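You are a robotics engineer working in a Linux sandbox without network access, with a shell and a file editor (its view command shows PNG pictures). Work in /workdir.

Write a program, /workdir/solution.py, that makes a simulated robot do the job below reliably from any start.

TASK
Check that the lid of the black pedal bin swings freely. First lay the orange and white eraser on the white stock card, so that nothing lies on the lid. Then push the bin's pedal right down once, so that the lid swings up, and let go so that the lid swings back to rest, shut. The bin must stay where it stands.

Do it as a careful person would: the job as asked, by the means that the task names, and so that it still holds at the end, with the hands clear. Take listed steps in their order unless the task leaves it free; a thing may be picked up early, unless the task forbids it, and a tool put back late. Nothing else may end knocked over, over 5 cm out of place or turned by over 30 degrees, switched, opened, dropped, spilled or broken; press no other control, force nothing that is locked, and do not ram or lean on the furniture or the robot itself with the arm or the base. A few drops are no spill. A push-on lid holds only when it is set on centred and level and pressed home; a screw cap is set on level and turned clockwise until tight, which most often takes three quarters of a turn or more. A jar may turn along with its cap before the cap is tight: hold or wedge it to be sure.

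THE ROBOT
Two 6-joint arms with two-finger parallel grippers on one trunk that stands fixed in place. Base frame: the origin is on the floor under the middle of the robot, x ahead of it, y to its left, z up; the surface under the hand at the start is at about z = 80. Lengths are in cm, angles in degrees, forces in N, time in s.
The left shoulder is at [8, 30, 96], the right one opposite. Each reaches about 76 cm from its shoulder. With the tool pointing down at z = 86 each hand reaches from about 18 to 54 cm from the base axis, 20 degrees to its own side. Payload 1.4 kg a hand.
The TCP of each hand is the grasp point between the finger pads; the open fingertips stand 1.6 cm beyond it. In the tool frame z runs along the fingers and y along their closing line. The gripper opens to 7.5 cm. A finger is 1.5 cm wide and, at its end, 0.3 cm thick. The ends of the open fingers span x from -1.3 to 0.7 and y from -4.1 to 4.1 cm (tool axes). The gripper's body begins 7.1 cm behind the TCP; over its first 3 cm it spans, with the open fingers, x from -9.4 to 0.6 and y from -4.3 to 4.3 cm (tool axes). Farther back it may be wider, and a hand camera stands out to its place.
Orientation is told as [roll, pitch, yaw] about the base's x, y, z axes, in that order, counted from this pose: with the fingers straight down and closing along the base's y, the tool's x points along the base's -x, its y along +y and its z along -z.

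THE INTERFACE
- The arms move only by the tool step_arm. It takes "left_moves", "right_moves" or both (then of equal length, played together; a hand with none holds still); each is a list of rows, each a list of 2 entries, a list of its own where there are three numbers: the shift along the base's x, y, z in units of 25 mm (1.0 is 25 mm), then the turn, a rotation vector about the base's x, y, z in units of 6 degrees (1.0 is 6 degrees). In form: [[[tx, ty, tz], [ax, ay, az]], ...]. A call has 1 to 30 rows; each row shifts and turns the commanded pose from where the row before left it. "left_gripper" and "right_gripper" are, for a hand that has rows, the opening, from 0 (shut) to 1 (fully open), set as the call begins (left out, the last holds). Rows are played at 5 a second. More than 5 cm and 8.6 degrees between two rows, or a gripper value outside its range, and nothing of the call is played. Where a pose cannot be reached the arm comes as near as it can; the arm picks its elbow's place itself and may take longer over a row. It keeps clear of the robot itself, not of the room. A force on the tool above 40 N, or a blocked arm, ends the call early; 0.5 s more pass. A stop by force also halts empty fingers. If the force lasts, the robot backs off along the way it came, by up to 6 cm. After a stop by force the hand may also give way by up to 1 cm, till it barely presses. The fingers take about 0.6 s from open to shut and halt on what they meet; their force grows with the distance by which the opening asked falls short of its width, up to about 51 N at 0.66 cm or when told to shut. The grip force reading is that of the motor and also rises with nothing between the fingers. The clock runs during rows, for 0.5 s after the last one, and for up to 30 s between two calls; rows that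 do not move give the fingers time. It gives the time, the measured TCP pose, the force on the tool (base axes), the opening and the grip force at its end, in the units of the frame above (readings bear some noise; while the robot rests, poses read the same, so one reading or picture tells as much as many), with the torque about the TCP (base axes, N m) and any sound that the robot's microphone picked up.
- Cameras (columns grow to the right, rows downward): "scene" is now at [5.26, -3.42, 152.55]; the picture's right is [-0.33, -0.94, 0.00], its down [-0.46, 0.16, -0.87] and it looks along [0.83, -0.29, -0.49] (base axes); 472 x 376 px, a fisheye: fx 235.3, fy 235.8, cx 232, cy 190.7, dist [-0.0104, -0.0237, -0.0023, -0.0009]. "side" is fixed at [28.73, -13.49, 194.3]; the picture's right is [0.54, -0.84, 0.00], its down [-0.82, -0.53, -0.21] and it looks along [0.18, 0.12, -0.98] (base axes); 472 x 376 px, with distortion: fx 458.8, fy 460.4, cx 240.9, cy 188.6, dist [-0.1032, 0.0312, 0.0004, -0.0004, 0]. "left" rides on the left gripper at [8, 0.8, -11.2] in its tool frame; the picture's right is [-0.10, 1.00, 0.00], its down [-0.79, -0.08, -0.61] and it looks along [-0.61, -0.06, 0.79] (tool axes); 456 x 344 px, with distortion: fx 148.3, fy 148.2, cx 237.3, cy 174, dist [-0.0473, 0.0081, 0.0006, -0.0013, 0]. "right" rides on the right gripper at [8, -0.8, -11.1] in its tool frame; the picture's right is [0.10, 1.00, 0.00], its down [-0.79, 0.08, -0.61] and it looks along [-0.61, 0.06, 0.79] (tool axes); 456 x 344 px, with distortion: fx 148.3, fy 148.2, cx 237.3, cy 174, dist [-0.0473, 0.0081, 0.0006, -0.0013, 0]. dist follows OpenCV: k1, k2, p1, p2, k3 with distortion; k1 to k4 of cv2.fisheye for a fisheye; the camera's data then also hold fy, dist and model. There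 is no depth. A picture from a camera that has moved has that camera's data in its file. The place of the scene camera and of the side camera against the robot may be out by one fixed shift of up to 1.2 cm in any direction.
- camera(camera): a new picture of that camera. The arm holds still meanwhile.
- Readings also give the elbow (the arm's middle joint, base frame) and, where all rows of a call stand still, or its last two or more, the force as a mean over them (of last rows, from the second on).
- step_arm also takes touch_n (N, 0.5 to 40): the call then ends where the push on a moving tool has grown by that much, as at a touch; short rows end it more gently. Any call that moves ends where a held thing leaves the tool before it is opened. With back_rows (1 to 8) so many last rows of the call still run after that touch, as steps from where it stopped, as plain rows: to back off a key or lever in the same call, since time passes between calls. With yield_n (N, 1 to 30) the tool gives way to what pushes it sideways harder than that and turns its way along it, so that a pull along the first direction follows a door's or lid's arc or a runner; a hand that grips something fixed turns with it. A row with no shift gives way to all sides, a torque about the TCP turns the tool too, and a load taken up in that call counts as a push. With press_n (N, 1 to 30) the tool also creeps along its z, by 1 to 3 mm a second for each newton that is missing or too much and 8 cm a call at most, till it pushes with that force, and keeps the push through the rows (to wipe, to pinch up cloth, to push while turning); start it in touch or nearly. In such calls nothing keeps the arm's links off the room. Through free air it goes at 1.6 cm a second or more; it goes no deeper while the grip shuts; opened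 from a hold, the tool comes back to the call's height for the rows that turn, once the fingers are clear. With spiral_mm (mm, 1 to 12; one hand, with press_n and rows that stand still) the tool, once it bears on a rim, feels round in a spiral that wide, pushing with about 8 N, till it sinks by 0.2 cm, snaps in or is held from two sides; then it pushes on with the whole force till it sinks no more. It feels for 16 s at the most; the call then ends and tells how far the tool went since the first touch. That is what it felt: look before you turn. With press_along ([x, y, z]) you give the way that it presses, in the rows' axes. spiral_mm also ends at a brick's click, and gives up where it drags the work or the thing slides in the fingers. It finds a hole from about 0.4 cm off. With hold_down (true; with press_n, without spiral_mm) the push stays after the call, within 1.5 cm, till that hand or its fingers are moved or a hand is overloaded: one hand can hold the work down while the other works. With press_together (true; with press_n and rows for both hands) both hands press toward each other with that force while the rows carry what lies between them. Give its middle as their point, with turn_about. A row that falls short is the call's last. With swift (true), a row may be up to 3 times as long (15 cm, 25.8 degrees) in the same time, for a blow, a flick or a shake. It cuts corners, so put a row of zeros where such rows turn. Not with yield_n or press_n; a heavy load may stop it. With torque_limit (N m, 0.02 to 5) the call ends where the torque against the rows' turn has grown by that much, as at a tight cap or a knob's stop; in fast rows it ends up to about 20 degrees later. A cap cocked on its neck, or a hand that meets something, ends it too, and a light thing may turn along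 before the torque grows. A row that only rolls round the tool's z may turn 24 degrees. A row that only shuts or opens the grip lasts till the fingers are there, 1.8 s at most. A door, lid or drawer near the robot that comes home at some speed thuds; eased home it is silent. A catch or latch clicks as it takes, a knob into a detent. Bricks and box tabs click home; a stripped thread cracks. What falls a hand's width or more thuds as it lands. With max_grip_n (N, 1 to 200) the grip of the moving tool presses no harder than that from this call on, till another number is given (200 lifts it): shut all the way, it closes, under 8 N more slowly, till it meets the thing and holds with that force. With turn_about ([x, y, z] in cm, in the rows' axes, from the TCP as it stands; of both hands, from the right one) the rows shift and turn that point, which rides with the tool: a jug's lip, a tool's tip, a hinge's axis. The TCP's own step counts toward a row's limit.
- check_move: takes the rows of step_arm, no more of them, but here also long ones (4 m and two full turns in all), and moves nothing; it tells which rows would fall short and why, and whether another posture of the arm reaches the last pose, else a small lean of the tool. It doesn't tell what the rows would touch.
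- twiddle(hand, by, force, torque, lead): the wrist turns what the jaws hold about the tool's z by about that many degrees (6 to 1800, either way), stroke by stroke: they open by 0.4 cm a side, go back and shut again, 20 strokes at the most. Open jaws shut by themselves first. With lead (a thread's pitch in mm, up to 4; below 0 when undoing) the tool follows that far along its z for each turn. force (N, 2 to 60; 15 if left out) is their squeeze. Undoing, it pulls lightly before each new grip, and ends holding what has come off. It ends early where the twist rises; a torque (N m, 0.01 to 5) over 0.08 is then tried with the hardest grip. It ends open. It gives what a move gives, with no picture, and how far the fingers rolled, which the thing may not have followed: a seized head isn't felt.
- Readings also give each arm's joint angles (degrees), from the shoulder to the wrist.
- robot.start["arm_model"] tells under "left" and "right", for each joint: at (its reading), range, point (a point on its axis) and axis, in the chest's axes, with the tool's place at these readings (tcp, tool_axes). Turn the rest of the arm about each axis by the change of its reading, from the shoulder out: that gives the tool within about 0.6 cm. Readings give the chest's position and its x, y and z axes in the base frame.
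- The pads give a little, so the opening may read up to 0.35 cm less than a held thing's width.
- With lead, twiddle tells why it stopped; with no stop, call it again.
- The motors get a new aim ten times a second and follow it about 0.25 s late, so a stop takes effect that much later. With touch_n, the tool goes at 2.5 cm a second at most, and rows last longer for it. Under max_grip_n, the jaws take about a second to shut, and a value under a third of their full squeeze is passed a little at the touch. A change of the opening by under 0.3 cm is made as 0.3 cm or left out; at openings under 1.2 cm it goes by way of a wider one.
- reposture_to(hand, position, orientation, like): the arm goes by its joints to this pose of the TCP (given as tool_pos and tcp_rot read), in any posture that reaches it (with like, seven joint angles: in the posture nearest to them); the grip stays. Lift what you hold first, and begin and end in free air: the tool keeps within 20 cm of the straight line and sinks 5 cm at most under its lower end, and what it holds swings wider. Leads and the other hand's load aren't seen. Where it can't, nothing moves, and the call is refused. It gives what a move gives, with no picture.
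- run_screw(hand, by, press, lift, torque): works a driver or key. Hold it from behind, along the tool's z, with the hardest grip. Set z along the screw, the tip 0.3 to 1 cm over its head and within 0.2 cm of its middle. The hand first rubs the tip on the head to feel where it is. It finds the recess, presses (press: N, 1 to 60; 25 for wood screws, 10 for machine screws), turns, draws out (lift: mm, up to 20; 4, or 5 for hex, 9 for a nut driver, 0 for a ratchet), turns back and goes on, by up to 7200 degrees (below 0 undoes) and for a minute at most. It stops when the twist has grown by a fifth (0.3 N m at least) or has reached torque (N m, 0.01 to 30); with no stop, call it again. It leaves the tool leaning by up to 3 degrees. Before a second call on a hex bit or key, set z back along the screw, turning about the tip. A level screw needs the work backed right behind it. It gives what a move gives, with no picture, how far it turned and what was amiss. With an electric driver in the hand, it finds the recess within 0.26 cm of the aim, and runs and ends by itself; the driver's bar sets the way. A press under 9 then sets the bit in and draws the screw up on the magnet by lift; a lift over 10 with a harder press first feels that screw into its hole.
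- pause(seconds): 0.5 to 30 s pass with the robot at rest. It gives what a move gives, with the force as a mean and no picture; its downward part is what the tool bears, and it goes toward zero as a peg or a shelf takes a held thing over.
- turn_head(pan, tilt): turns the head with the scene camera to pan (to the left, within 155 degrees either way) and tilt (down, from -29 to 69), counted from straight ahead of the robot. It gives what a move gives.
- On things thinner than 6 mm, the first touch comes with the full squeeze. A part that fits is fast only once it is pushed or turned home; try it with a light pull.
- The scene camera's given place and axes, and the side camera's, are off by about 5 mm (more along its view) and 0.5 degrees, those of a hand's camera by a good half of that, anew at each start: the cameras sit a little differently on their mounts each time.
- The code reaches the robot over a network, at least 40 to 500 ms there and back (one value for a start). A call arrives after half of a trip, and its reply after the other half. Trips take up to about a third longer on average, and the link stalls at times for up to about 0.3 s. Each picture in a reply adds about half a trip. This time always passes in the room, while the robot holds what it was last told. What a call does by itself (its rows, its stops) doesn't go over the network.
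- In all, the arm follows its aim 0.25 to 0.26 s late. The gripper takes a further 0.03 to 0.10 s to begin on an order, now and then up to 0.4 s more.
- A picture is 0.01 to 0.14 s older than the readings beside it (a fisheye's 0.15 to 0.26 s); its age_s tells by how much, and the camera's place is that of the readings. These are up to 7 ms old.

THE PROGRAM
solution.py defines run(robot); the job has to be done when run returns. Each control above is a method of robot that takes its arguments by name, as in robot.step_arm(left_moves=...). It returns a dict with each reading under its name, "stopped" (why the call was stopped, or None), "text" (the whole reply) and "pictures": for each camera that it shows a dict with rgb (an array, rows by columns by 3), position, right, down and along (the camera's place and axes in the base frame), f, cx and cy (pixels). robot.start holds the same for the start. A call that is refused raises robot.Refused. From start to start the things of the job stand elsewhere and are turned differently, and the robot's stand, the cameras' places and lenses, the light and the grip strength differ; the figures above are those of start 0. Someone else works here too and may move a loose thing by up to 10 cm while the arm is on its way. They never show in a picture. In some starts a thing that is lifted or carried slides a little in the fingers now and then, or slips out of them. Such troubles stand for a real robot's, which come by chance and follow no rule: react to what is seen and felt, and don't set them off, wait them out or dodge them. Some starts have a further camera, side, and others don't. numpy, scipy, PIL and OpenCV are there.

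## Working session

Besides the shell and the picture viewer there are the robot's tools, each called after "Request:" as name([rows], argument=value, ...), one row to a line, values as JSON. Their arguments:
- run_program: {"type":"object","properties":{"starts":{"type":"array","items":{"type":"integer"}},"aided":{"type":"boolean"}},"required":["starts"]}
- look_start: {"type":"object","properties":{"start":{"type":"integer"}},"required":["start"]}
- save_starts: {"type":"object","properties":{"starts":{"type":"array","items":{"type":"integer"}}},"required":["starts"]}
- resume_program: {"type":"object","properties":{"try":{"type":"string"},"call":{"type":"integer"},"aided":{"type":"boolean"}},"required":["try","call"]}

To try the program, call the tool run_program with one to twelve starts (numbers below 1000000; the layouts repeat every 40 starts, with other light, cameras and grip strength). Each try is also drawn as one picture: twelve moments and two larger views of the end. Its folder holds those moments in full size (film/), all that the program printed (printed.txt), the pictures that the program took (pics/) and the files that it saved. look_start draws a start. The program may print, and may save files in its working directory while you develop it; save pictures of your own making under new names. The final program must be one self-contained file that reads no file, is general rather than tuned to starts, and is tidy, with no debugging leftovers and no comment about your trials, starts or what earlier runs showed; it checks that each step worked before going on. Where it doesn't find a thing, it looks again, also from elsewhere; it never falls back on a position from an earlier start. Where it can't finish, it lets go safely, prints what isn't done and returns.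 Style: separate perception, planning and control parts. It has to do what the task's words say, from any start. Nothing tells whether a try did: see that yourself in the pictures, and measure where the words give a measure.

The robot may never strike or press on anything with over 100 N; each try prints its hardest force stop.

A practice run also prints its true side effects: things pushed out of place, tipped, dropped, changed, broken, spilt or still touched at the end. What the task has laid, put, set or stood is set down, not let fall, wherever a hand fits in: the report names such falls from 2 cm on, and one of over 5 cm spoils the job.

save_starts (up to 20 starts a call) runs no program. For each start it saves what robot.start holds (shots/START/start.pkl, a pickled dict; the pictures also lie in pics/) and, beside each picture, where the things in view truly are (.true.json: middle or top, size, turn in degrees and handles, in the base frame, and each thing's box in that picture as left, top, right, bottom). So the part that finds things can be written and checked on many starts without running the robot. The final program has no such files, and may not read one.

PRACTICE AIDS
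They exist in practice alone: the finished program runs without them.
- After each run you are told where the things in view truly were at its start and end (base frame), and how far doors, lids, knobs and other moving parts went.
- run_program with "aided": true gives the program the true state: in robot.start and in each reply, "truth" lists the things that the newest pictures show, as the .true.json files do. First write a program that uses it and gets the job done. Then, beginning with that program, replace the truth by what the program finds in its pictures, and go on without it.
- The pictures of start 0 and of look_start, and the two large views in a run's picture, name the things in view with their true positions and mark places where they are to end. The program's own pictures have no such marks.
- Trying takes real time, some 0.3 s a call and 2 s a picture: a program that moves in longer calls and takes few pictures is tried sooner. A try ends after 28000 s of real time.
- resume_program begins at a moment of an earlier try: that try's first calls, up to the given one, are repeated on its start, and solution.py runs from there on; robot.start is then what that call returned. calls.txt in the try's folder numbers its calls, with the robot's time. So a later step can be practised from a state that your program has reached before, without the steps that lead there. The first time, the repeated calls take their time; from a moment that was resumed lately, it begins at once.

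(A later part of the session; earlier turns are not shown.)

```bash
cd /workdir && cat src/b_3eyes.py src/c_planning.py
```

```text
def has_moved(before, after):
    """Whether the eraser lies elsewhere against the bin in one scene than in the other."""
    if before is None or before.eraser is None or after.eraser is None:
        return True
    eraser = before.with_bin(after.bin).eraser
    return np.linalg.norm(eraser.p - after.eraser.p) > 1.2 or abs(wrap(eraser.yaw - after.eraser.yaw)) > 15


class Eyes:
    """Takes pictures and finds the things in them.

    The head finds them on the table. A hand's camera then finds them as that arm reckons places,
    which takes out the centimetres by which the arm's readings are off.
    """
    HEAD_AIMS = ((-5, 45), (15, 52), (-25, 52), (0, 30))
    HEAD_SLACK, HAND_SLACK = (0.05, 0.05), (1.0, 2.5)
    FIRST_LOOK, NEXT_LOOK = (1.5, 1.5, 1.5, 3, 3, 2), (0.5, 0.5, 0.6, 1, 1.5, 1)

    def __init__(self, robot, hands):
        self.robot, self.hands = robot, hands
        self.mount_errors = {side: mount_error(View(robot.start["pictures"][side], hand.balls()), hand.pose, hand.gap)
                             for side, hand in hands.items()}
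        self.head_aim = None
        self.head_place = np.array(robot.start["pictures"]["scene"]["position"], float)
        self.head_error = 0.0
        self.overview = None
        self.surveyed = None
        self.seen_twice = False

    def view(self, camera):
        balls = joined([hand.balls() for hand in self.hands.values()])
        view = View(self.robot.camera(camera=camera)["pictures"][camera], balls)
        return view.shifted(view.pose.R @ self.mount_errors.get(camera, np.zeros(3)))

    def head_view(self, head_aim=None):
        head_aim = head_aim or self.head_aim
        if head_aim != self.head_aim:
            self.robot.turn_head(pan=head_aim[0], tilt=head_aim[1])
            self.robot.pause(seconds=0.5)
            self.head_aim = head_aim
        return self.view("scene").shifted(self.head_error * UP)

    def overviews(self):
        """Views of the whole table, each with the bin, and with the camera's height set right by the bin."""
        cameras = [self.HEAD_AIMS[0], *(["side"] if "side" in self.robot.start["pictures"] else []),
                   *self.HEAD_AIMS[1:]]
        for camera in cameras:
            view = self.view(camera) if camera == "side" else self.head_view(camera)
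            bin_ = find_bin(view)
            if bin_:
                error = TABLE_Z - bin_.p[2]
                self.head_error += 0.0 if camera == "side" else error
                yield view.shifted(error * UP), bin_.shifted(error * UP)

    def survey(self, expected=None):
        """The scene from above, from more angles where something is missing. What doesn't show is None in it."""
        card = eraser = found_bin = None
        for view, bin_ in self.overviews():
            seen = find_eraser(view, bin_, self.HEAD_SLACK, expected)
            if seen or eraser is None:
                self.overview, found_bin, eraser = view, bin_, seen
            card = find_card_anywhere(view, bin_, self.HEAD_SLACK) or card
            if card and eraser:
                break
        if found_bin is None:
            raise Setback("the bin isn't to be seen")
        before, self.surveyed = self.surveyed, Scene(found_bin, card, eraser)
        self.seen_twice = not has_moved(before, self.surveyed)
        return self.surveyed

    def look_around(self, hand, scene):
        """Seeks what is missing from the scene on the table, with a hand's camera."""
        view = self.view(hand.side)
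        return Scene(scene.bin, scene.card or find_card_anywhere(view, scene.bin, self.HAND_SLACK),
                     scene.eraser or find_eraser(view, scene.bin, self.HAND_SLACK))

    def look_at_lid(self, hand, scene):
        """From where the hand's camera has the whole lid in view."""
        bin_ = refine_bin(self.view(hand.side), scene.bin, scene.eraser.p, self.FIRST_LOOK)
        if bin_ is None:
            raise Setback("the hand's camera doesn't make out the lid")
        return scene.with_bin(bin_)

    def check_unmoved(self):
        """Looks from above whether the eraser still lies as surveyed, unless the arm hides it."""
        for view, bin_ in islice(self.overviews(), 1 + ("side" in self.robot.start["pictures"])):
            expected = self.surveyed.with_bin(bin_)
            around = expected.eraser.p + grid((-4, 0, 4), (-4, 0, 4), [0])
            if view.shows(view.project(around)).all():
                seen = find_eraser(view, bin_, self.HEAD_SLACK)
                if has_moved(expected, replace(expected, eraser=seen)) and (seen or not self.seen_twice):
                    raise Setback("the eraser isn't where it was")
                return

    def look_at_eraser(self, hand, scene):
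        """From close by. On the lid it shows only from the side, so there the lid tells most of its place."""
        view = self.view(hand.side)
        if is_on_lid(scene.eraser):
            scene = scene.with_bin(refine_bin(view, scene.bin, scene.eraser.p, self.NEXT_LOOK) or scene.bin)
        elif seen := find_eraser(view, scene.bin, self.HAND_SLACK, scene.eraser):
            return replace(scene, eraser=seen)
        purity, area = sleeve_showing(view, scene.eraser, scene.bin, blur=3)
        if area > 80 and purity < 0.35 and not self.seen_twice:
            raise Setback("the eraser isn't where it was")
        if area > 80 and purity > 0.35:
            sight = upright(scene.eraser.p, heading_of(scene.eraser.p - view.pose.p))
            fit = Fit(view, ERASER, scene.eraser, (0.2, 0.5, 0.2, 0.5, 0.5, 2), sight, scene.bin)
            return replace(scene, eraser=fit.near())
        return scene

    def look_at_card(self, hand, scene, hold):
        """The scene with the card as the hand's camera shows it, and how the eraser sits in that hand."""
        view = self.view(hand.side)
        card = (find_card(view, scene.bin, scene.card, 13, self.HAND_SLACK)
                or find_card(self.head_view(), scene.bin, scene.card, 13, self.HEAD_SLACK))
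        if not hold.endwise:
            pads = Pose(hand.pose.to_base(PADS), hand.pose.R @ aim(0, hold.lean).T)
            hold = find_held_eraser(view.with_arms(), pads, hold)
        return replace(scene, card=card or scene.card), hold

    def look_at_pedal(self, hand, bin_, slack):
        return refine_bin(self.view(hand.side), bin_, pedal_spot(bin_), slack)

    def lid_angle(self):
        return lid_angle(self.head_view(self.HEAD_AIMS[0]), self.surveyed.bin)

    def clutter_at(self, point):
        return clutter(self.overview, point)


# ======================================================================================
# Planning
# ======================================================================================

TOOL_DOWN = np.diag([-1.0, 1.0, -1.0])
FULL_GAP = 7.5
FINGERTIP = np.array([0.5, 0.0, 1.6])
SHUT_TIP = np.array([0.1, 0.0, 1.6])
PADS = np.array([0.0, 0.0, 0.6])
BEST_LEAN = 36
HOVER_HEIGHT, READY_HEIGHT = 7.0, 2.2
LOOKOUT_RANGE, PEEK_HEIGHT = 25.0, 30.0
FINGER_ROOM, AIM_ERROR = 1.4, 0.6
SWEEP_COST, SWEEP_END = 2.0, 3.9
REST_REACH, REST_TURN, REST_Z = 27.0, 18.0, 100.0
REACH_RESERVE = 0.8
JOINT_RESERVE = 4.0
TRAVEL_MARGINS = (5.0, 3.0, 1.0)
ARM_SPACING = 3.0

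# The fingers' skew to the eraser's length, and how far their tips reach beyond its middle.
GRASP_STYLES = [*product(range(-45, 46, 9), (0.8, 0.2, -0.4, -1.1, -1.7)), (90, 1.0), (90, 0.4)]


def aim(heading, lean, roll=0.0):
    """Tool axes that lean from straight down toward a heading, then roll about the fingers."""
    return turn_by(heading * UP) @ turn_by([0, -lean, 0]) @ TOOL_DOWN @ turn_by(roll * UP)


def chain(start, end, count):
    return np.linspace(np.asarray(start, float), np.asarray(end, float), count)


class ArmModel:
    """Closed-form kinematics of one arm, and its shape as a set of balls."""

    def __init__(self, start, side):
        model = start["arm_model"][side]
        joints = [i for i, (low, high) in enumerate(model["range"]) if high > low]
        points = np.array(model["point"])[joints] + start["chest position"]
        axes = np.array(model["axis"])[joints]
        tool = Pose(np.array(model["tcp"]) + start["chest position"], np.array(model["tool_axes"]).T)
        self.side = side
        self.limits = np.array(model["range"])[joints]
        self.base = np.array([*points[0, :2], points[1, 2]])
        self.shoulder_offset = np.linalg.norm(points[1] - self.base)
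        self.upper, self.fore = np.linalg.norm(np.diff(points[1:4], axis=0), axis=1)
        bend = np.arccos(unit(points[2] - points[1]) @ unit(points[3] - points[2]))
        self.straight_elbow = model["at"][joints[2]] - np.degrees(bend)
        wrist = points[4] + axes[4] * ((points[5] - points[4]) @ axes[4])
        self.wrist_in_tool = tool.to_local(wrist)
        self.wrist_link = np.linalg.norm(wrist - points[3])
        self.camera_in_tool = tool.to_local(start["pictures"][side]["position"])
        outward = np.sign(self.base[1]) * REST_TURN
        self.rest = Pose(self.base * [1, 1, 0] + REST_REACH * level(outward) + REST_Z * UP, aim(outward, 20))

    def posture(self, pose, reserve=1.0):
        """The arm's joints at a tool pose, or None where it doesn't reach it with a reserve."""
        wrist = pose.to_base(self.wrist_in_tool)
        out = unit((wrist - self.base) * [1, 1, 0])
        across = np.cross(UP, out)
        fingers = pose.R[:, 2]
        link = unit(fingers - across * (fingers @ across))
        swing_axis = np.cross(link, across)
        shoulder = self.base + self.shoulder_offset * out
        knuckle = wrist - self.wrist_link * link
        span = np.linalg.norm(knuckle - shoulder)
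        spare = self.upper + self.fore - span
        if spare < reserve * REACH_RESERVE or span < 12.0:
            return None
        inner = np.arccos(min(1.0, (self.upper ** 2 + span ** 2 - self.fore ** 2) / (2 * self.upper * span)))
        first = np.arctan2((knuckle - shoulder) @ out, (knuckle - shoulder)[2]) - inner
        elbow = shoulder + self.upper * (np.sin(first) * out + np.cos(first) * UP)
        second = np.arctan2((knuckle - elbow) @ out, (knuckle - elbow)[2])
        bend = wrap(np.degrees(second - first)) + self.straight_elbow
        pitch = wrap(np.degrees(np.arctan2(link @ out, link[2]) - first) - bend)
        swing = 90 + np.degrees(np.arcsin(fingers @ across))
        roll = np.degrees(np.arctan2(swing_axis @ pose.R[:, 1], -swing_axis @ pose.R[:, 0]))
        angles = np.array([heading_of(out), np.degrees(first), bend, pitch, swing, roll])
        room = np.minimum(angles - self.limits[:, 0], self.limits[:, 1] - angles).min()
        if room < reserve * JOINT_RESERVE:
            return None
        tube = np.radians(self.straight_elbow) + second
        tube_start = knuckle - 0.97 * self.fore * (np.sin(tube) * out + np.cos(tube) * UP)
        return Posture(pose, angles, spare, room, shoulder, elbow, tube_start, knuckle, wrist, swing_axis)

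    def within_reach(self, pose):
        """The pose, drawn in toward the shoulder as far as the arm needs."""
        inward = unit(self.base - pose.to_base(self.wrist_in_tool))
        nearer = (pose.shifted(pull * inward) for pull in np.arange(0, 3, 0.2))
        return next((other for other in nearer if self.posture(other, reserve=0.25)), pose)

    def camera_balls(self, pose):
        x, y, z = self.camera_in_tool
        centres = np.vstack([[x + 0.7, y, z - 1.0], chain([0, y, z - 1.1], [x - 1, y, z - 1.1], 5)])
        return pose.to_base(centres), np.array([1.65] + [0.8] * 5)

    @staticmethod
    def gripper_balls(pose, gap):
        """The gripper without the ends of its fingers."""
        half = gap / 2
        fingers = [(x, s * (half + y), z, r) for s in (-1, 1) for x, y, z, r in (
            (-0.4, 0.8, -3.5, 1.0), (-0.7, 1.3, -6.0, 1.3), (-3.0, 0.8, -3.5, 1.0),
            (-4.4, 1.3, -6.0, 1.3), (-8.3, 1.3, -6.5, 1.2))]
        plate = [(x, y, -8.0, 1.3) for x in (-0.6, -4.4, -8.2) for y in (-3.2, 0, 3.2)]
        motors = [(-4.4, 0, z, 3.3) for z in (-11, -14, -17)] + [(-8.0, 0, -10.5, 2.0)]
        balls = np.array(fingers + plate + motors)
        return pose.to_base(balls[:, :3]), balls[:, 3]

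    @staticmethod
    def finger_balls(pose, gap):
        """The ends of the fingers."""
        balls = np.array([(x, s * (gap / 2 + y), z, r) for s in (-1, 1) for x, y, z, r in (
            (0.0, 0.3, 1.1, 0.6), (-0.2, 0.5, 0.0, 0.8), (-0.3, 0.7, -1.6, 1.0))])
        return pose.to_base(balls[:, :3]), balls[:, 3]

    @staticmethod
    def link_balls(posture):
        motor = [posture.wrist + along * posture.swing_axis for along in (4.5, 7.5)]
        centres = np.vstack([motor, [posture.knuckle], chain(posture.tube_start, posture.knuckle, 8),
                             chain(posture.shoulder, posture.elbow, 5)])
        return centres, np.array([3.8] * 2 + [4.3] + [3.7] * 8 + [4.5] * 5)

    def balls(self, posture, gap):
        return joined([self.camera_balls(posture.pose), self.gripper_balls(posture.pose, gap),
                       self.link_balls(posture)])


@dataclass(frozen=True)
class Posture:
    pose: Pose
    angles: np.ndarray
    spare_reach: float
    spare_angle: float
    shoulder: np.ndarray
    elbow: np.ndarray
    tube_start: np.ndarray
    knuckle: np.ndarray
    wrist: np.ndarray
    swing_axis: np.ndarray


def distance_to_box(points, box):
    beyond = np.maximum(box[0] - points, points - box[1])
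    return np.linalg.norm(np.maximum(beyond, 0), axis=1) + np.minimum(beyond.max(axis=1), 0)


def distance_to_bin(bin_, points, with_pedal=True):
    local = bin_.to_local(points)
    section = np.column_stack([np.hypot(local[:, 0], local[:, 1]), local[:, 2]])
    outline = np.vstack([LID_PROFILE, [(BIN_RADIUS, -5.0)]])
    edges = np.diff(outline, axis=0)
    offsets = section[:, None] - outline[:-1]
    part = np.clip((offsets * edges).sum(2) / (edges ** 2).sum(1), 0, 1)
    distance = np.linalg.norm(offsets - part[..., None] * edges, axis=2).min(1)
    inside = (section[:, 0] < BIN_RADIUS) & (section[:, 1] < np.interp(section[:, 0], *LID_PROFILE.T))
    distance = np.minimum(np.where(inside, -distance, distance), distance_to_box(local, LID_TAB))
    return np.minimum(distance, distance_to_box(local, PEDAL)) if with_pedal else distance


def clearance(bin_, balls, with_pedal=True):
    centres, radii = balls
    return float((np.minimum(distance_to_bin(bin_, centres, with_pedal), centres[:, 2] - TABLE_Z) - radii).min())
```

```bash
cd /workdir && cat src/c_planning2.py dev/trace.py
```

```text
@dataclass(frozen=True)
class Grasp:
    """How a hand takes the eraser: across its width or, where it must, from end to end.

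    With a sweep the fingers don't shut: one of them pushes the eraser's near end that far, into line with them.
    """
    pose: Pose
    heading: float
    hold: Hold
    sweep: np.ndarray
    cost: float


@dataclass(frozen=True)
class Placing:
    """How a hand sets the eraser down: it comes down along poses, the last with the eraser flat."""
    poses: list
    eraser: Pose
    heading: float
    lean: float
    cost: float


def shortfall(value, wanted):
    return max(0.0, wanted - value)


def leans_over_the_table(swing):
    """Low down the wrist stays near the arm's own line, so that it keeps off what stands around."""
    return [lean for lean in range(0, 49, 6) if np.sin(np.radians(lean)) * np.radians(abs(swing)) < 0.3]


def straddle(skew, shift, wanted):
    """How far aside of the eraser's middle to centre the fingers, as near to wanted as may be; and their room."""
    outline = np.vstack([chain([-1, s, 0], [1, s, 0], 13) for s in (-1, 1)]) * ERASER_SIZE / 2
    outline = outline @ turn_by(skew * UP)
    aside = outline[outline[:, 0] < max(shift, -1.0) + 1.5, 1]
    middle, room = (aside.max() + aside.min()) / 2, (FULL_GAP - np.ptp(aside)) / 2
    play = max(0.0, room - FINGER_ROOM)
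    return float(np.clip(wanted, middle - play, middle + play)), room


def bite(skew, shift):
    """How far the fingertips reach past the corner of the eraser that they meet."""
    return shift + abs(ERASER_SIZE * [1, -1, 0] / 2 @ level(abs(skew)))


def tactic(skew, shift, place):
    """How to go at an eraser that lies so far ahead of and aside from the lid's middle.

    Gives how far aside of it the fingers come down, how far aside they then sweep, and the cost. They push it
    up the dome rather than down. Where they might miss its corner, they only sweep it into line.
    """
    askew, depth = abs(wrap(skew, 90)), bite(skew, shift)
    advance = bite(0, 0) - bite(askew, 0)
    if depth > 1.2 + 0.036 * askew:
        aside, room = straddle(skew, shift, np.clip(-place[1], -1.0, 1.0))
        sweep, drift, danger = 0.0, aside, 1.5
        cost = 0.45 * shortfall(depth, 3.4) + shortfall(depth, 2.0) + 0.015 * askew
    elif askew > 12 and depth > 0.6:
        way = -np.sign(skew)
        aside, room = straddle(skew, shift, way * FULL_GAP)
        sweep, drift, danger = way * SWEEP_END - aside, way * 0.026 * askew, 4.0
        cost = SWEEP_COST + 0.8 * shortfall(depth, 1.8)
    else:
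        return 0.0, 0.0, np.inf
    radius = np.hypot(place[0] + advance, abs(place[1] + drift) + AIM_ERROR)
    return aside, sweep, cost + 0.8 * shortfall(room, 2.0) + danger * shortfall(CROWN_RADIUS - 0.4, radius)


def distance_to_line(points, start, end):
    way = end - start
    part = np.clip((points - start) @ way / (way @ way), 0, 1)
    return np.linalg.norm(points - start - part[:, None] * way, axis=1)


class Planner:
    """Poses and routes for one arm, clear of the bin, the table and the other arm."""

    def __init__(self, arm, bin_, other_balls, gap=FULL_GAP):
        self.arm, self.bin, self.other_balls, self.gap = arm, bin_, other_balls, gap

    def room(self, pose):
        """The least distance from the arm to anything at this pose; -inf if it is out of reach."""
        posture = self.arm.posture(pose, reserve=0.3)
        if posture is None:
            return -np.inf
        centres, radii = balls = self.arm.balls(posture, self.gap)
        others, other_radii = self.other_balls
        apart = np.linalg.norm(centres[:, None] - others, axis=2) - radii[:, None] - other_radii
        return min(clearance(self.bin, balls), float(apart.min()) - ARM_SPACING)

    def strain(self, pose):
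        """How tight a pose with the fingertips on a surface is; inf if it won't do."""
        posture = self.arm.posture(pose)
        if posture is None:
            return np.inf
        room = min(clearance(self.bin, self.arm.camera_balls(pose)),
                   clearance(self.bin, self.arm.link_balls(posture)))
        if room < 0.2 or self.room(pose) < -0.3:
            return np.inf
        return (shortfall(room, 2.4) + shortfall(room, 1.2) + 0.35 * shortfall(posture.spare_reach, 3.5)
                + 0.05 * shortfall(posture.spare_angle, 15))

    def above(self, pose, heading, height):
        """A pose so much higher, and as far back as the arm needs; None if there is none."""
        if height < HOVER_HEIGHT:
            ways, needed = [level(heading)], min(0.3, self.room(pose))
        else:
            ways, needed = [level(heading), level(heading_of(pose.p - self.arm.base))], 4.0
        for back, way in product((0.0, 0.3, 0.6, 1.0, 1.4, 1.8), ways):
            higher = pose.shifted(height * (UP - back * way))
            posture = self.arm.posture(higher)
            if posture and posture.spare_reach > REACH_RESERVE + 0.1 * height and self.room(higher) > needed:
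                return higher
        return None

    def is_approachable(self, pose, heading):
        return all(self.above(pose, heading, height) for height in (READY_HEIGHT, HOVER_HEIGHT))

    def lookout(self, grasp, head):
        """A pose behind the grasp, with the whole lid in the hand's view and the eraser in the head's."""
        hover, options = self.above(grasp.pose, grasp.heading, HOVER_HEIGHT), []
        for angle, back in product(range(-60, 61, 30), range(0, 21, 4)):
            pose = hover.shifted(-back * level(grasp.heading + angle))
            posture = self.arm.posture(pose)
            if posture and self.room(pose) > 4.0:
                sight = (self.bin.p - pose.to_base(self.arm.camera_in_tool))[:2]
                centres, radii = joined([self.arm.balls(posture, self.gap), self.arm.finger_balls(pose, self.gap)])
                hides = (distance_to_line(centres, head, grasp.pose.p) - radii).min() < 4.5
                options.append((0.05 * back + 0.5 * shortfall(np.linalg.norm(sight), LOOKOUT_RANGE) + 1.5 * hides
                                + 0.05 * shortfall(20, abs(wrap(heading_of(sight) - grasp.heading))), pose))
        return min(options, key=lambda option: option[0])[1]

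    def peek(self):
        """A pose high beside the bin, from which the hand's camera sees past it; or None."""
        for aside, back in product((24, 30), (10, 16, 22)):
            point = self.bin.p + [-back, np.sign(self.arm.base[1]) * aside, PEEK_HEIGHT]
            pose = Pose(point, aim(heading_of(point - self.arm.base), 20))
            if self.arm.posture(pose) and self.room(pose) > TRAVEL_MARGINS[0]:
                return pose
        return None

    def grasps(self, eraser, skew, shift, heading):
        """The grasps of one style, at each lean that will do."""
        slope, swing = tilt_to(eraser.R[:, 2]), abs(wrap(heading - heading_of(eraser.p - self.arm.base)))
        ahead, across = slope @ level(heading), slope @ level(heading + 90)
        place = is_on_lid(eraser) * (eraser.p - self.bin.p) @ np.column_stack([level(heading), level(heading + 90)])
        aside, sweep, cost = tactic(skew, shift, place)
        if swing > (65 if is_on_lid(eraser) else 100) or np.isinf(cost):
            return
        tip = eraser.to_base([0, 0, -ERASER_SIZE[2] / 2]) + shift * ahead + aside * across
        yaw = 90 * round((eraser.yaw - heading) / 90) if skew == 90 else 180 * round((eraser.yaw - heading) / 180)
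        for lean in range(44, 90, 3) if is_on_lid(eraser) else leans_over_the_table(swing):
            axes = slope @ aim(heading, lean)
            pose = Pose(tip - axes @ FINGERTIP, axes)
            strain = self.strain(pose)
            if sweep:
                strain = max(strain, self.strain(pose.shifted(sweep * across)))
            if np.isfinite(strain):
                hold = Hold(self.arm.side, lean, (eraser.p - pose.to_base(PADS)) @ ahead, yaw)
                awkward = 0.004 * swing + 0.015 * abs(lean - BEST_LEAN) + 0.03 * shortfall(75, lean)
                yield Grasp(pose, heading, hold, sweep * across, cost + strain + awkward)

    def grasp(self, eraser, extra_cost):
        """The best grasp of the eraser, or None."""
        options = [replace(grasp, cost=grasp.cost + extra_cost(grasp))
                   for (skew, shift), flip in product(GRASP_STYLES, (0, 180))
                   for grasp in self.grasps(eraser, skew, shift, wrap(eraser.yaw + skew + flip))]
        options.sort(key=lambda option: option.cost)
        return next((g for g in options if self.is_approachable(g.pose, g.heading)), None)

    def placing(self, hold, spots, extra_cost):
        """The best way to set the held eraser down on one of the spots, or None."""
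        options = []
        ways = [(swing, lean) for swing in range(-60, 61, 10) for lean in leans_over_the_table(swing)]
        for spot, (swing, lean) in product(spots, ways):
            heading = heading_of(spot - self.arm.base) + swing
            axes = aim(heading, lean)
            flat = Pose(spot - hold.ahead * level(heading) - np.append((axes @ PADS)[:2], (axes @ FINGERTIP)[2]), axes)
            cost = self.strain(flat) + 0.03 * abs(lean - hold.lean) + 0.003 * abs(swing)
            if np.isfinite(cost):
                placing = Placing(self.lowering(hold, flat, heading, hold.lean - lean),
                                  eraser_on_table(spot, heading + hold.yaw), heading, lean, cost)
                options.append(replace(placing, cost=cost + extra_cost(placing)))
        options.sort(key=lambda option: option.cost)
        return next((p for p in options if np.isfinite(p.cost) and self.is_approachable(p.poses[0], p.heading)), None)

    @staticmethod
    def lowering(hold, flat, heading, tilt):
        """A tilted eraser lands on its low end; the hand then goes round that end till it lies flat."""
        low_side = np.sign(tilt)
        lever = max(0.0, ERASER_SIZE[int(hold.endwise)] / 2 + low_side * hold.ahead)
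        return [flat.shifted(lever * (low_side * (1 - np.cos(angle)) * level(heading) + np.sin(angle) * UP))
                for angle in np.radians(np.linspace(min(abs(tilt), 80), 0, 4))]

    def press(self):
        """The pose of shut fingers on the pedal that loads the wrist least, and its cost; or None."""
        spot = pedal_spot(self.bin)
        facing, options = self.bin.yaw + 180, []
        for swing, lean, roll in product(range(-30, 31, 10), range(10, 31, 5), (-105, -90, -75, 75, 90, 105)):
            axes = aim(facing + swing, lean, roll)
            pose = Pose(spot - axes @ SHUT_TIP, axes)
            postures = [self.arm.posture(pose.shifted(z * UP)) for z in (-PEDAL_TRAVEL, 0, READY_HEIGHT)]
            if not all(postures):
                continue
            room = min(clearance(self.bin, self.arm.balls(posture, 0), with_pedal=False) for posture in postures)
            lever = np.linalg.norm((spot - postures[0].knuckle)[:2])
            if room > 1.0:
                options.append((lever + 4 * shortfall(room, 2.5), pose))
        return min(options, key=lambda option: option[0], default=None)

    def line_is_clear(self, start, end, margin):
        """Whether the straight move keeps the margin, but near its ends where they have less."""
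        def room(pose):
            tips = self.arm.finger_balls(pose, self.gap)
            return min(self.room(pose), clearance(self.bin, tips))

        length = max(np.linalg.norm(end.p - start.p), 0.4 * np.linalg.norm(turn_between(start.R, end.R)))
        first, last = (max(room(pose), -2.0) - 0.4 for pose in (start, end))
        return all(room(start.toward(end, part)) > min(margin, first + 0.04 * margin * part * length,
                                                       last + 0.04 * margin * (1 - part) * length)
                   for part in np.linspace(0, 1, int(length / 2) + 3)[1:-1])

    def stations(self, margin):
        """Poses in free air that a route may pass through."""
        inward = -np.sign(self.arm.base[1])
        for turn, reach, (z, leans) in product((0, 15, 30, 42, 52, 62), (30, 40, 50), (
                (97, (25, 45)), (112, (45, 65)), (128, (65, 80)))):
            point = self.arm.base * [1, 1, 0] + reach * level(inward * turn) + z * UP
            poses = (Pose(point, aim(inward * turn, lean)) for lean in leans)
            yield from islice((pose for pose in poses if self.room(pose) > margin + 0.5), 1)

    def route(self, start, goal, table_front):
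        """A chain of straight moves to the goal with as wide a margin as can be had; or None."""
        return next(filter(None, (self.shortest_route(start, goal, table_front, margin)
                                  for margin in TRAVEL_MARGINS)), None)

    def shortest_route(self, start, goal, table_front, margin):
        """Stations in front of the table count as a long way round."""
        def effort(a, b):
            return np.linalg.norm(a.p - b.p) + 0.15 * np.linalg.norm(turn_between(a.R, b.R))

        nodes = [start, *self.stations(margin), goal]
        ahead = [effort(node, goal) for node in nodes]
        queue, settled = [(0.0, 0.0, [0])], set()
        while queue:
            _, cost, path = heapq.heappop(queue)
            here = path[-1]
            if here in settled or (here and not self.line_is_clear(nodes[path[-2]], nodes[here], margin)):
                continue
            if here == len(nodes) - 1:
                return [nodes[i] for i in path[1:]]
            settled.add(here)
            for i in set(range(len(nodes))) - settled:
                total = cost + effort(nodes[here], nodes[i]) + 3 + 5 * shortfall(nodes[i].p[0], table_front)
                heapq.heappush(queue, (total + ahead[i], total, path + [i]))
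        return None


# ---- development only
import pickle, time as _time
LOG=[]; STATE={}
_print=print
def trace(*a):
    with open('trace.txt','a') as f: _print(*a,file=f)
def print(*a):
    trace(*a); _print(*a)
def T(n):
    return STATE.get(n)
def flat(x):
    if isinstance(x,Pose): return ('P',x.p,x.R)
    if isinstance(x,Scene): return ('S',flat(x.bin),flat(x.card),flat(x.eraser))
    if isinstance(x,Hold): return ('H',x.side,x.lean,x.ahead,x.yaw)
    if isinstance(x,tuple): return list(x)
    if isinstance(x,list): return [flat(y) for y in x]
    return x
class Spy:
    def __init__(s,robot):
        s.r=robot; s.start=robot.start; s.Refused=robot.Refused; s.note(robot.start)
    def note(s,r):
        for t in r.get('truth') or []: STATE[t['name']]=t
        if 'time' in r: STATE['time']=r['time']
        return r
    def step_arm(s,**k):
        r=s.note(s.r.step_arm(**k)); STATE['calls']=STATE.get('calls',0)+1
        if r['stopped'] or r.get('heard') or 'out of reach' in r['text']: trace('   !!',r['time'],r['stopped'],r.get('heard'),[l for l in r['text'].split('\n') if 'reach' in l])
        return r
    def turn_head(s,**k): return s.note(s.r.turn_head(**k))
    def pause(s,**k): return s.note(s.r.pause(**k))
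    def camera(s,**k):
        r=s.note(s.r.camera(**k)); H=STATE['hands']
        LOG.append(dict(args=flat(STATE.get('args')),tag=STATE.get('tag'),cam=k['camera'],pic=r['pictures'][k['camera']],truth={n:t for n,t in STATE.items() if isinstance(t,dict) and 'centre' in t},seen=[t['name'] for t in r.get('truth') or []],
            mounts=STATE['eyes'].mount_errors,hands={n:(h.pose.p,h.pose.R,h.gap,h.balls()) for n,h in H.items()}))
        return r
def er():
    t=T('eraser'); return f"E{t['centre']} y{t['yaw']} t{t['tilt']}" if t else ''
def cd():
    t=T('stock card'); return f" C{t['centre'][:2]} y{t['yaw']}" if t else ''
def traced(cls,name,fmt):
    f=getattr(cls,name)
    def g(s,*a,**k):
        STATE['tag']=name if cls.__name__.endswith('Eyes') else STATE.get('tag')
        if cls.__name__=='Eyes': STATE['args']=[x for x in a if not isinstance(x,Hand)]
        r=f(s,*a,**k); m=fmt(s,r,*a)
        if m is not None: trace(f"{STATE.get('time',0):6.1f} {name}",m)
        return r
    setattr(cls,name,g)
def gs(g): return f"{g.hold.side} c{g.cost:.1f} h{g.heading:.0f} l{g.hold.lean} a{g.hold.ahead:.1f} {'L' if g.hold.endwise else 'W'}{' SWEEP' if g.sweep.any() else ''} {g.pose.p.round(1)}"
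def ps(p): return p and f"{p.p.round(1)} y{p.yaw:.0f}"
def hs(h): return f"{h.pose.p} lag{(h.pose.p-h.aimed.p).round(1)} F{h.force.round()} gap {h.gap}"
traced(Job,'choose_grasp',lambda s,r:gs(r)+f" skew {wrap(r.heading-s.scene.eraser.yaw,180):.0f}")
traced(Hand,'sweep',lambda s,r,w:hs(s)+' '+er())
traced(Job,'straddle_eraser',lambda s,r,h,g,b:gs(g))
traced(Job,'release_on',lambda s,r,h,p:f"h{p.heading:.0f} l{p.lean} c{p.cost:.1f} {p.eraser.p.round(1)} "+er()+cd())
traced(Job,'rise',lambda s,r,h,*a:f"gap {h.gap} "+er())
traced(Hand,'land',lambda s,r,h,fl,**k:f"{r:.2f} free {fl:.1f} "+hs(s)+' '+er())
traced(Hand,'grip',lambda s,r,*a:f"{a} gap {s.gap} "+er())
traced(Hand,'press',lambda s,r,*a:f"{r:.2f} "+hs(s)+f" pedal {(T('pedal') or {}).get('now')}")
traced(Eyes,'survey',lambda s,r,*a:f"bin {ps(r.bin)} card {ps(r.card)} er {ps(r.eraser)} "+er()+cd())
traced(Eyes,'look_around',lambda s,r,*a:f"card {ps(r.card)} er {ps(r.eraser)} "+er()+cd())
traced(Eyes,'check_unmoved',lambda s,r:None)
for _n in('look_at_lid','look_at_eraser'): traced(Eyes,_n,lambda s,r,*a:f"bin turn {turn_between(turn_by(180*UP),r.bin.R).round(1)} er {ps(r.eraser)} "+er())
traced(Eyes,'look_at_card',lambda s,r,*a:f"card {ps(r[0].card)} tilt {r[1].lean-np.degrees(np.arccos(-a[0].pose.R[2,2])):.0f} a{r[1].ahead:.1f} "+er()+cd())
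traced(Eyes,'look_at_pedal',lambda s,r,*a:r and f"{pedal_spot(r).round(1)} turn {turn_between(turn_by(180*UP),r.R).round(1)}")
traced(Eyes,'lid_angle',lambda s,r,*a:r)
_init=Job.__init__
def _i(s,robot):
    _init(s,robot); STATE['hands']=s.hands; STATE['eyes']=s.eyes; trace('mounts',{k:v.round(2).tolist() for k,v in s.eyes.mount_errors.items()},'side' in robot.start['pictures'])
Job.__init__=_i
_run=run
def run(robot):
    try: _run(Spy(robot))
    finally:
        pickle.dump(LOG,open('log.pkl','wb')); trace('time',STATE.get('time'),'calls',STATE.get('calls'))
```

Request:
run_program(starts=[7,13,9,12,3,0], aided=true)

```text
start 7: the program ran to its end; ended at 182 s after 117 calls; force stops 0; side effects: none; picture: runs/020_start7/film.png
truly, at the start (base frame, cm): eraser middle [57.8, -13.4, 119.4], turned 99.0 degrees; stock card middle [44.4, 4.0, 80.0], turned -26.0 degrees; pedal middle [41.5, -15.0, 83.9], turned to -0.0 degrees (shut 0.0, open 6.0); sponge middle [63.0, 28.0, 81.6]; spray bottle middle [62.5, 43.0, 93.5], turned -70.0 degrees; pedal bin middle [55.0, -15.0, 97.2], turned -90.0 degrees; spray bottle trigger middle [61.2, 46.4, 102.5], turned to -0.0 degrees (shut 0.0, open 20.0); rubber stamp middle [63.0, -43.0, 83.9], turned -90.0 degrees; pedal bin lid middle [54.9, -15.0, 116.3], turned to -0.0 degrees (shut 0.0, open 94.0); ink pad middle [72.0, -34.0, 80.8], turned -90.0 degrees; microfibre cloth middle [81.2, 32.7, 81.9], its own corners [[85.3, 43.1, 80.3], [90.8, 30.3, 80.3], [73.9, 25.5, 80.3], [81.5, 38.3, 84.5]], 32% lying open
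truly, at the end (base frame, cm): eraser middle [44.6, 4.6, 80.7], turned 132.0 degrees; stock card middle [44.4, 4.0, 80.0], turned -26.0 degrees; pedal middle [41.5, -15.0, 83.9], turned to -0.0 degrees (shut 0.0, open 6.0); spray bottle trigger middle [61.2, 46.4, 102.5], turned to -0.0 degrees (shut 0.0, open 20.0); spray bottle middle [62.5, 43.0, 93.5], turned -70.0 degrees; pedal bin middle [55.0, -15.0, 97.2], turned -90.0 degrees; rubber stamp middle [63.0, -43.0, 83.9], turned -90.0 degrees; pedal bin lid middle [54.9, -15.0, 116.3], turned to -0.0 degrees (shut 0.0, open 94.0); sponge middle [63.0, 28.0, 81.6]; ink pad middle [72.0, -34.0, 80.8], turned -90.0 degrees
truly, parts that move: pedal turns from 0 (shut) to 6 (open) degrees: -0 at the start, -0 to 6.5 on the way, -0 at the end; spray bottle trigger turns from 0 (shut) to 20 (open) degrees: -0 at the start, -0 to -0 on the way, -0 at the end; pedal bin lid turns from 0 (shut) to 94 (open) degrees: -0 at the start, -0 to 56.4 on the way, -0 at the end
Trying again: the left arm doesn't reach the eraser.
Done: the eraser lies on the card, and the lid swung up and fell shut again.

start 13: the program ran to its end; ended at 244 s after 139 calls; force stops 0; side effects: none; picture: runs/020_start13/film.png
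truly, at the start (base frame, cm): eraser middle [63.9, -16.2, 119.3], turned 89.0 degrees; stock card middle [52.3, 9.7, 80.0], turned -130.0 degrees; pedal middle [46.5, -15.0, 83.9], turned to -0.0 degrees (shut 0.0, open 6.0); pedal bin middle [60.0, -15.0, 97.2], turned -90.0 degrees; sponge middle [68.0, 28.0, 81.6]; spray bottle middle [67.5, 43.0, 93.5], turned -70.0 degrees; rubber stamp middle [68.0, -43.0, 83.9], turned -90.0 degrees; spray bottle trigger middle [66.2, 46.4, 102.5], turned to -0.0 degrees (shut 0.0, open 20.0); ink pad middle [77.0, -34.0, 80.8], turned -90.0 degrees; pedal bin lid middle [59.9, -15.0, 116.3], turned to -0.0 degrees (shut 0.0, open 94.0)
truly, at the end (base frame, cm): eraser middle [53.4, 10.2, 80.7], turned 41.0 degrees; stock card middle [52.7, 9.5, 80.0], turned -130.0 degrees; pedal middle [46.5, -15.0, 83.9], turned to -0.0 degrees (shut 0.0, open 6.0); spray bottle trigger middle [66.2, 46.4, 102.5], turned to -0.0 degrees (shut 0.0, open 20.0); spray bottle middle [67.5, 43.0, 93.5], turned -70.0 degrees; pedal bin middle [60.0, -15.0, 97.2], turned -90.0 degrees; pedal bin lid middle [59.9, -15.0, 116.3], turned to -0.0 degrees (shut 0.0, open 94.0); rubber stamp middle [68.0, -43.0, 83.9], turned -90.0 degrees; sponge middle [68.0, 28.0, 81.6]
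truly, parts that move: pedal turns from 0 (shut) to 6 (open) degrees: -0 at the start, -0 to 6.5 on the way, -0 at the end; spray bottle trigger turns from 0 (shut) to 20 (open) degrees: -0 at the start, -0 to -0 on the way, -0 at the end; pedal bin lid turns from 0 (shut) to 94 (open) degrees: -0 at the start, -0 to 47.7 on the way, -0 at the end
Trying again: the fingers didn't get down beside the eraser.
Done: the eraser lies on the card, and the lid swung up and fell shut again.

start 9: the program ran to its end; ended at 270 s after 159 calls; force stops 0; side effects: none; picture: runs/020_start9/film.png
truly, at the start (base frame, cm): eraser middle [61.7, -10.2, 119.5], turned 178.0 degrees; stock card middle [66.5, 15.3, 80.0], turned -88.0 degrees; pedal middle [46.5, -10.0, 83.9], turned to -0.0 degrees (shut 0.0, open 6.0); pedal bin middle [60.0, -10.0, 97.2], turned -90.0 degrees; sponge middle [68.0, 33.0, 81.6]; rubber stamp middle [68.0, -38.0, 83.9], turned -90.0 degrees; spray bottle middle [67.5, 48.0, 93.5], turned -70.0 degrees; ink pad middle [77.0, -29.0, 80.8], turned -90.0 degrees; spray bottle trigger middle [66.2, 51.4, 102.5], turned to -0.0 degrees (shut 0.0, open 20.0); pedal bin lid middle [59.9, -10.0, 116.3], turned to -0.0 degrees (shut 0.0, open 94.0)
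truly, at the end (base frame, cm): eraser middle [67.0, 15.3, 80.7], turned 167.0 degrees; stock card middle [66.9, 15.2, 80.0], turned -88.0 degrees; pedal middle [46.5, -10.0, 83.9], turned to -0.0 degrees (shut 0.0, open 6.0); spray bottle trigger middle [66.2, 51.4, 102.5], turned to -0.0 degrees (shut 0.0, open 20.0); spray bottle middle [67.5, 48.0, 93.5], turned -70.0 degrees; rubber stamp middle [68.0, -38.0, 83.9], turned -90.0 degrees; sponge middle [68.0, 33.0, 81.6]; pedal bin middle [60.0, -10.0, 97.2], turned -90.0 degrees; pedal bin lid middle [59.9, -10.0, 116.3], turned to -0.0 degrees (shut 0.0, open 94.0)
truly, parts that move: pedal turns from 0 (shut) to 6 (open) degrees: -0 at the start, -0 to 6.5 on the way, -0 at the end; spray bottle trigger turns from 0 (shut) to 20 (open) degrees: -0 at the start, -0 to -0 on the way, -0 at the end; pedal bin lid turns from 0 (shut) to 94 (open) degrees: -0 at the start, -0 to 36.9 on the way, -0 at the end
Done: the eraser lies on the card, and the lid swung up and fell shut again.

start 12: the program ran to its end; ended at 205 s after 120 calls; force stops 0; side effects: none; picture: runs/020_start12/film.png
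truly, at the start (base frame, cm): eraser middle [61.6, -10.6, 119.5], turned 150.0 degrees; stock card middle [57.4, 9.2, 80.0], turned -102.0 degrees; pedal middle [46.5, -10.0, 83.9], turned to -0.0 degrees (shut 0.0, open 6.0); pedal bin middle [60.0, -10.0, 97.2], turned -90.0 degrees; sponge middle [68.0, 33.0, 81.6]; rubber stamp middle [68.0, -38.0, 83.9], turned -90.0 degrees; spray bottle middle [67.5, 48.0, 93.5], turned -70.0 degrees; ink pad middle [77.0, -29.0, 80.8], turned -90.0 degrees; spray bottle trigger middle [66.2, 51.4, 102.5], turned to -0.0 degrees (shut 0.0, open 20.0); pedal bin lid middle [59.9, -10.0, 116.3], turned to -0.0 degrees (shut 0.0, open 94.0)
truly, at the end (base frame, cm): eraser middle [59.9, 9.5, 80.7], turned 167.0 degrees; stock card middle [58.8, 9.6, 80.0], turned -102.0 degrees; pedal middle [46.5, -10.0, 83.9], turned to -0.0 degrees (shut 0.0, open 6.0); spray bottle trigger middle [66.2, 51.4, 102.5], turned to -0.0 degrees (shut 0.0, open 20.0); spray bottle middle [67.5, 48.0, 93.5], turned -70.0 degrees; rubber stamp middle [68.0, -38.0, 83.9], turned -90.0 degrees; sponge middle [68.0, 33.0, 81.6]; pedal bin middle [60.0, -10.0, 97.2], turned -90.0 degrees; pedal bin lid middle [59.9, -10.0, 116.3], turned to -0.0 degrees (shut 0.0, open 94.0)
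truly, parts that move: pedal turns from 0 (shut) to 6 (open) degrees: -0 at the start, -0 to 6.5 on the way, -0 at the end; spray bottle trigger turns from 0 (shut) to 20 (open) degrees: -0 at the start, -0 to -0 on the way, -0 at the end; pedal bin lid turns from 0 (shut) to 94 (open) degrees: -0 at the start, -0 to 29.9 on the way, -0 at the end
Done: the eraser lies on the card, and the lid swung up and fell shut again.

start 3: the program ran to its end; ended at 131 s after 83 calls; force stops 0; side effects: none; picture: runs/020_start3/film.png
truly, at the start (base frame, cm): eraser middle [61.3, -7.9, 119.4], turned 156.0 degrees; stock card middle [49.5, 20.6, 80.0], turned -105.0 degrees; pedal middle [46.5, -5.0, 83.9], turned to -0.0 degrees (shut 0.0, open 6.0); rubber stamp middle [68.0, -33.0, 83.9], turned -90.0 degrees; sponge middle [68.0, 38.0, 81.6]; pedal bin middle [60.0, -5.0, 97.2], turned -90.0 degrees; spray bottle middle [67.5, 53.0, 93.5], turned -70.0 degrees; ink pad middle [77.0, -24.0, 80.8], turned -90.0 degrees; spray bottle trigger middle [66.2, 56.4, 102.5], turned to -0.0 degrees (shut 0.0, open 20.0); pedal bin lid middle [59.9, -5.0, 116.3], turned to -0.0 degrees (shut 0.0, open 94.0)
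truly, at the end (base frame, cm): eraser middle [49.9, 20.5, 80.7], turned -121.0 degrees; stock card middle [49.5, 20.6, 80.0], turned -105.0 degrees; pedal middle [46.5, -5.0, 83.9], turned to -0.0 degrees (shut 0.0, open 6.0); spray bottle trigger middle [66.2, 56.4, 102.5], turned to -0.0 degrees (shut 0.0, open 20.0); spray bottle middle [67.5, 53.0, 93.5], turned -70.0 degrees; sponge middle [68.0, 38.0, 81.6]; rubber stamp middle [68.0, -33.0, 83.9], turned -90.0 degrees
truly, parts that move: pedal turns from 0 (shut) to 6 (open) degrees: -0 at the start, -0 to 6.5 on the way, -0 at the end; spray bottle trigger turns from 0 (shut) to 20 (open) degrees: -0 at the start, -0 to -0 on the way, -0 at the end; pedal bin lid turns from 0 (shut) to 94 (open) degrees: -0 at the start, -0 to 40 on the way, -0 at the end
Done: the eraser lies on the card, and the lid swung up and fell shut again.

start 0: the program ran to its end; ended at 135 s after 76 calls; force stops 0; side effects: none; picture: runs/020_start0/film.png
truly, at the start (base frame, cm): eraser middle [58.0, -8.6, 119.4], turned 155.0 degrees; stock card middle [57.1, 16.0, 80.0], turned -111.0 degrees; pedal middle [46.5, -10.0, 83.9], turned to -0.0 degrees (shut 0.0, open 6.0); pedal bin middle [60.0, -10.0, 97.2], turned -90.0 degrees; sponge middle [68.0, 33.0, 81.6]; rubber stamp middle [68.0, -38.0, 83.9], turned -90.0 degrees; spray bottle middle [67.5, 48.0, 93.5], turned -70.0 degrees; ink pad middle [77.0, -29.0, 80.8], turned -90.0 degrees; spray bottle trigger middle [66.2, 51.4, 102.5], turned to -0.0 degrees (shut 0.0, open 20.0); pedal bin lid middle [59.9, -10.0, 116.3], turned to -0.0 degrees (shut 0.0, open 94.0)
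truly, at the end (base frame, cm): eraser middle [57.2, 15.8, 80.7], turned 165.0 degrees; stock card middle [57.0, 15.9, 80.0], turned -111.0 degrees; pedal middle [46.5, -10.0, 83.9], turned to -0.0 degrees (shut 0.0, open 6.0); spray bottle trigger middle [66.2, 51.4, 102.5], turned to -0.0 degrees (shut 0.0, open 20.0); spray bottle middle [67.5, 48.0, 93.5], turned -70.0 degrees; rubber stamp middle [68.0, -38.0, 83.9], turned -90.0 degrees; sponge middle [68.0, 33.0, 81.6]; pedal bin middle [60.0, -10.0, 97.2], turned -90.0 degrees; pedal bin lid middle [59.9, -10.0, 116.3], turned to -0.0 degrees (shut 0.0, open 94.0)
truly, parts that move: pedal turns from 0 (shut) to 6 (open) degrees: -0 at the start, -0 to 6.5 on the way, -0 at the end; spray bottle trigger turns from 0 (shut) to 20 (open) degrees: -0 at the start, -0 to -0 on the way, -0 at the end; pedal bin lid turns from 0 (shut) to 94 (open) degrees: -0 at the start, -0 to 36.2 on the way, -0 at the end
Done: the eraser lies on the card, and the lid swung up and fell shut again.
```

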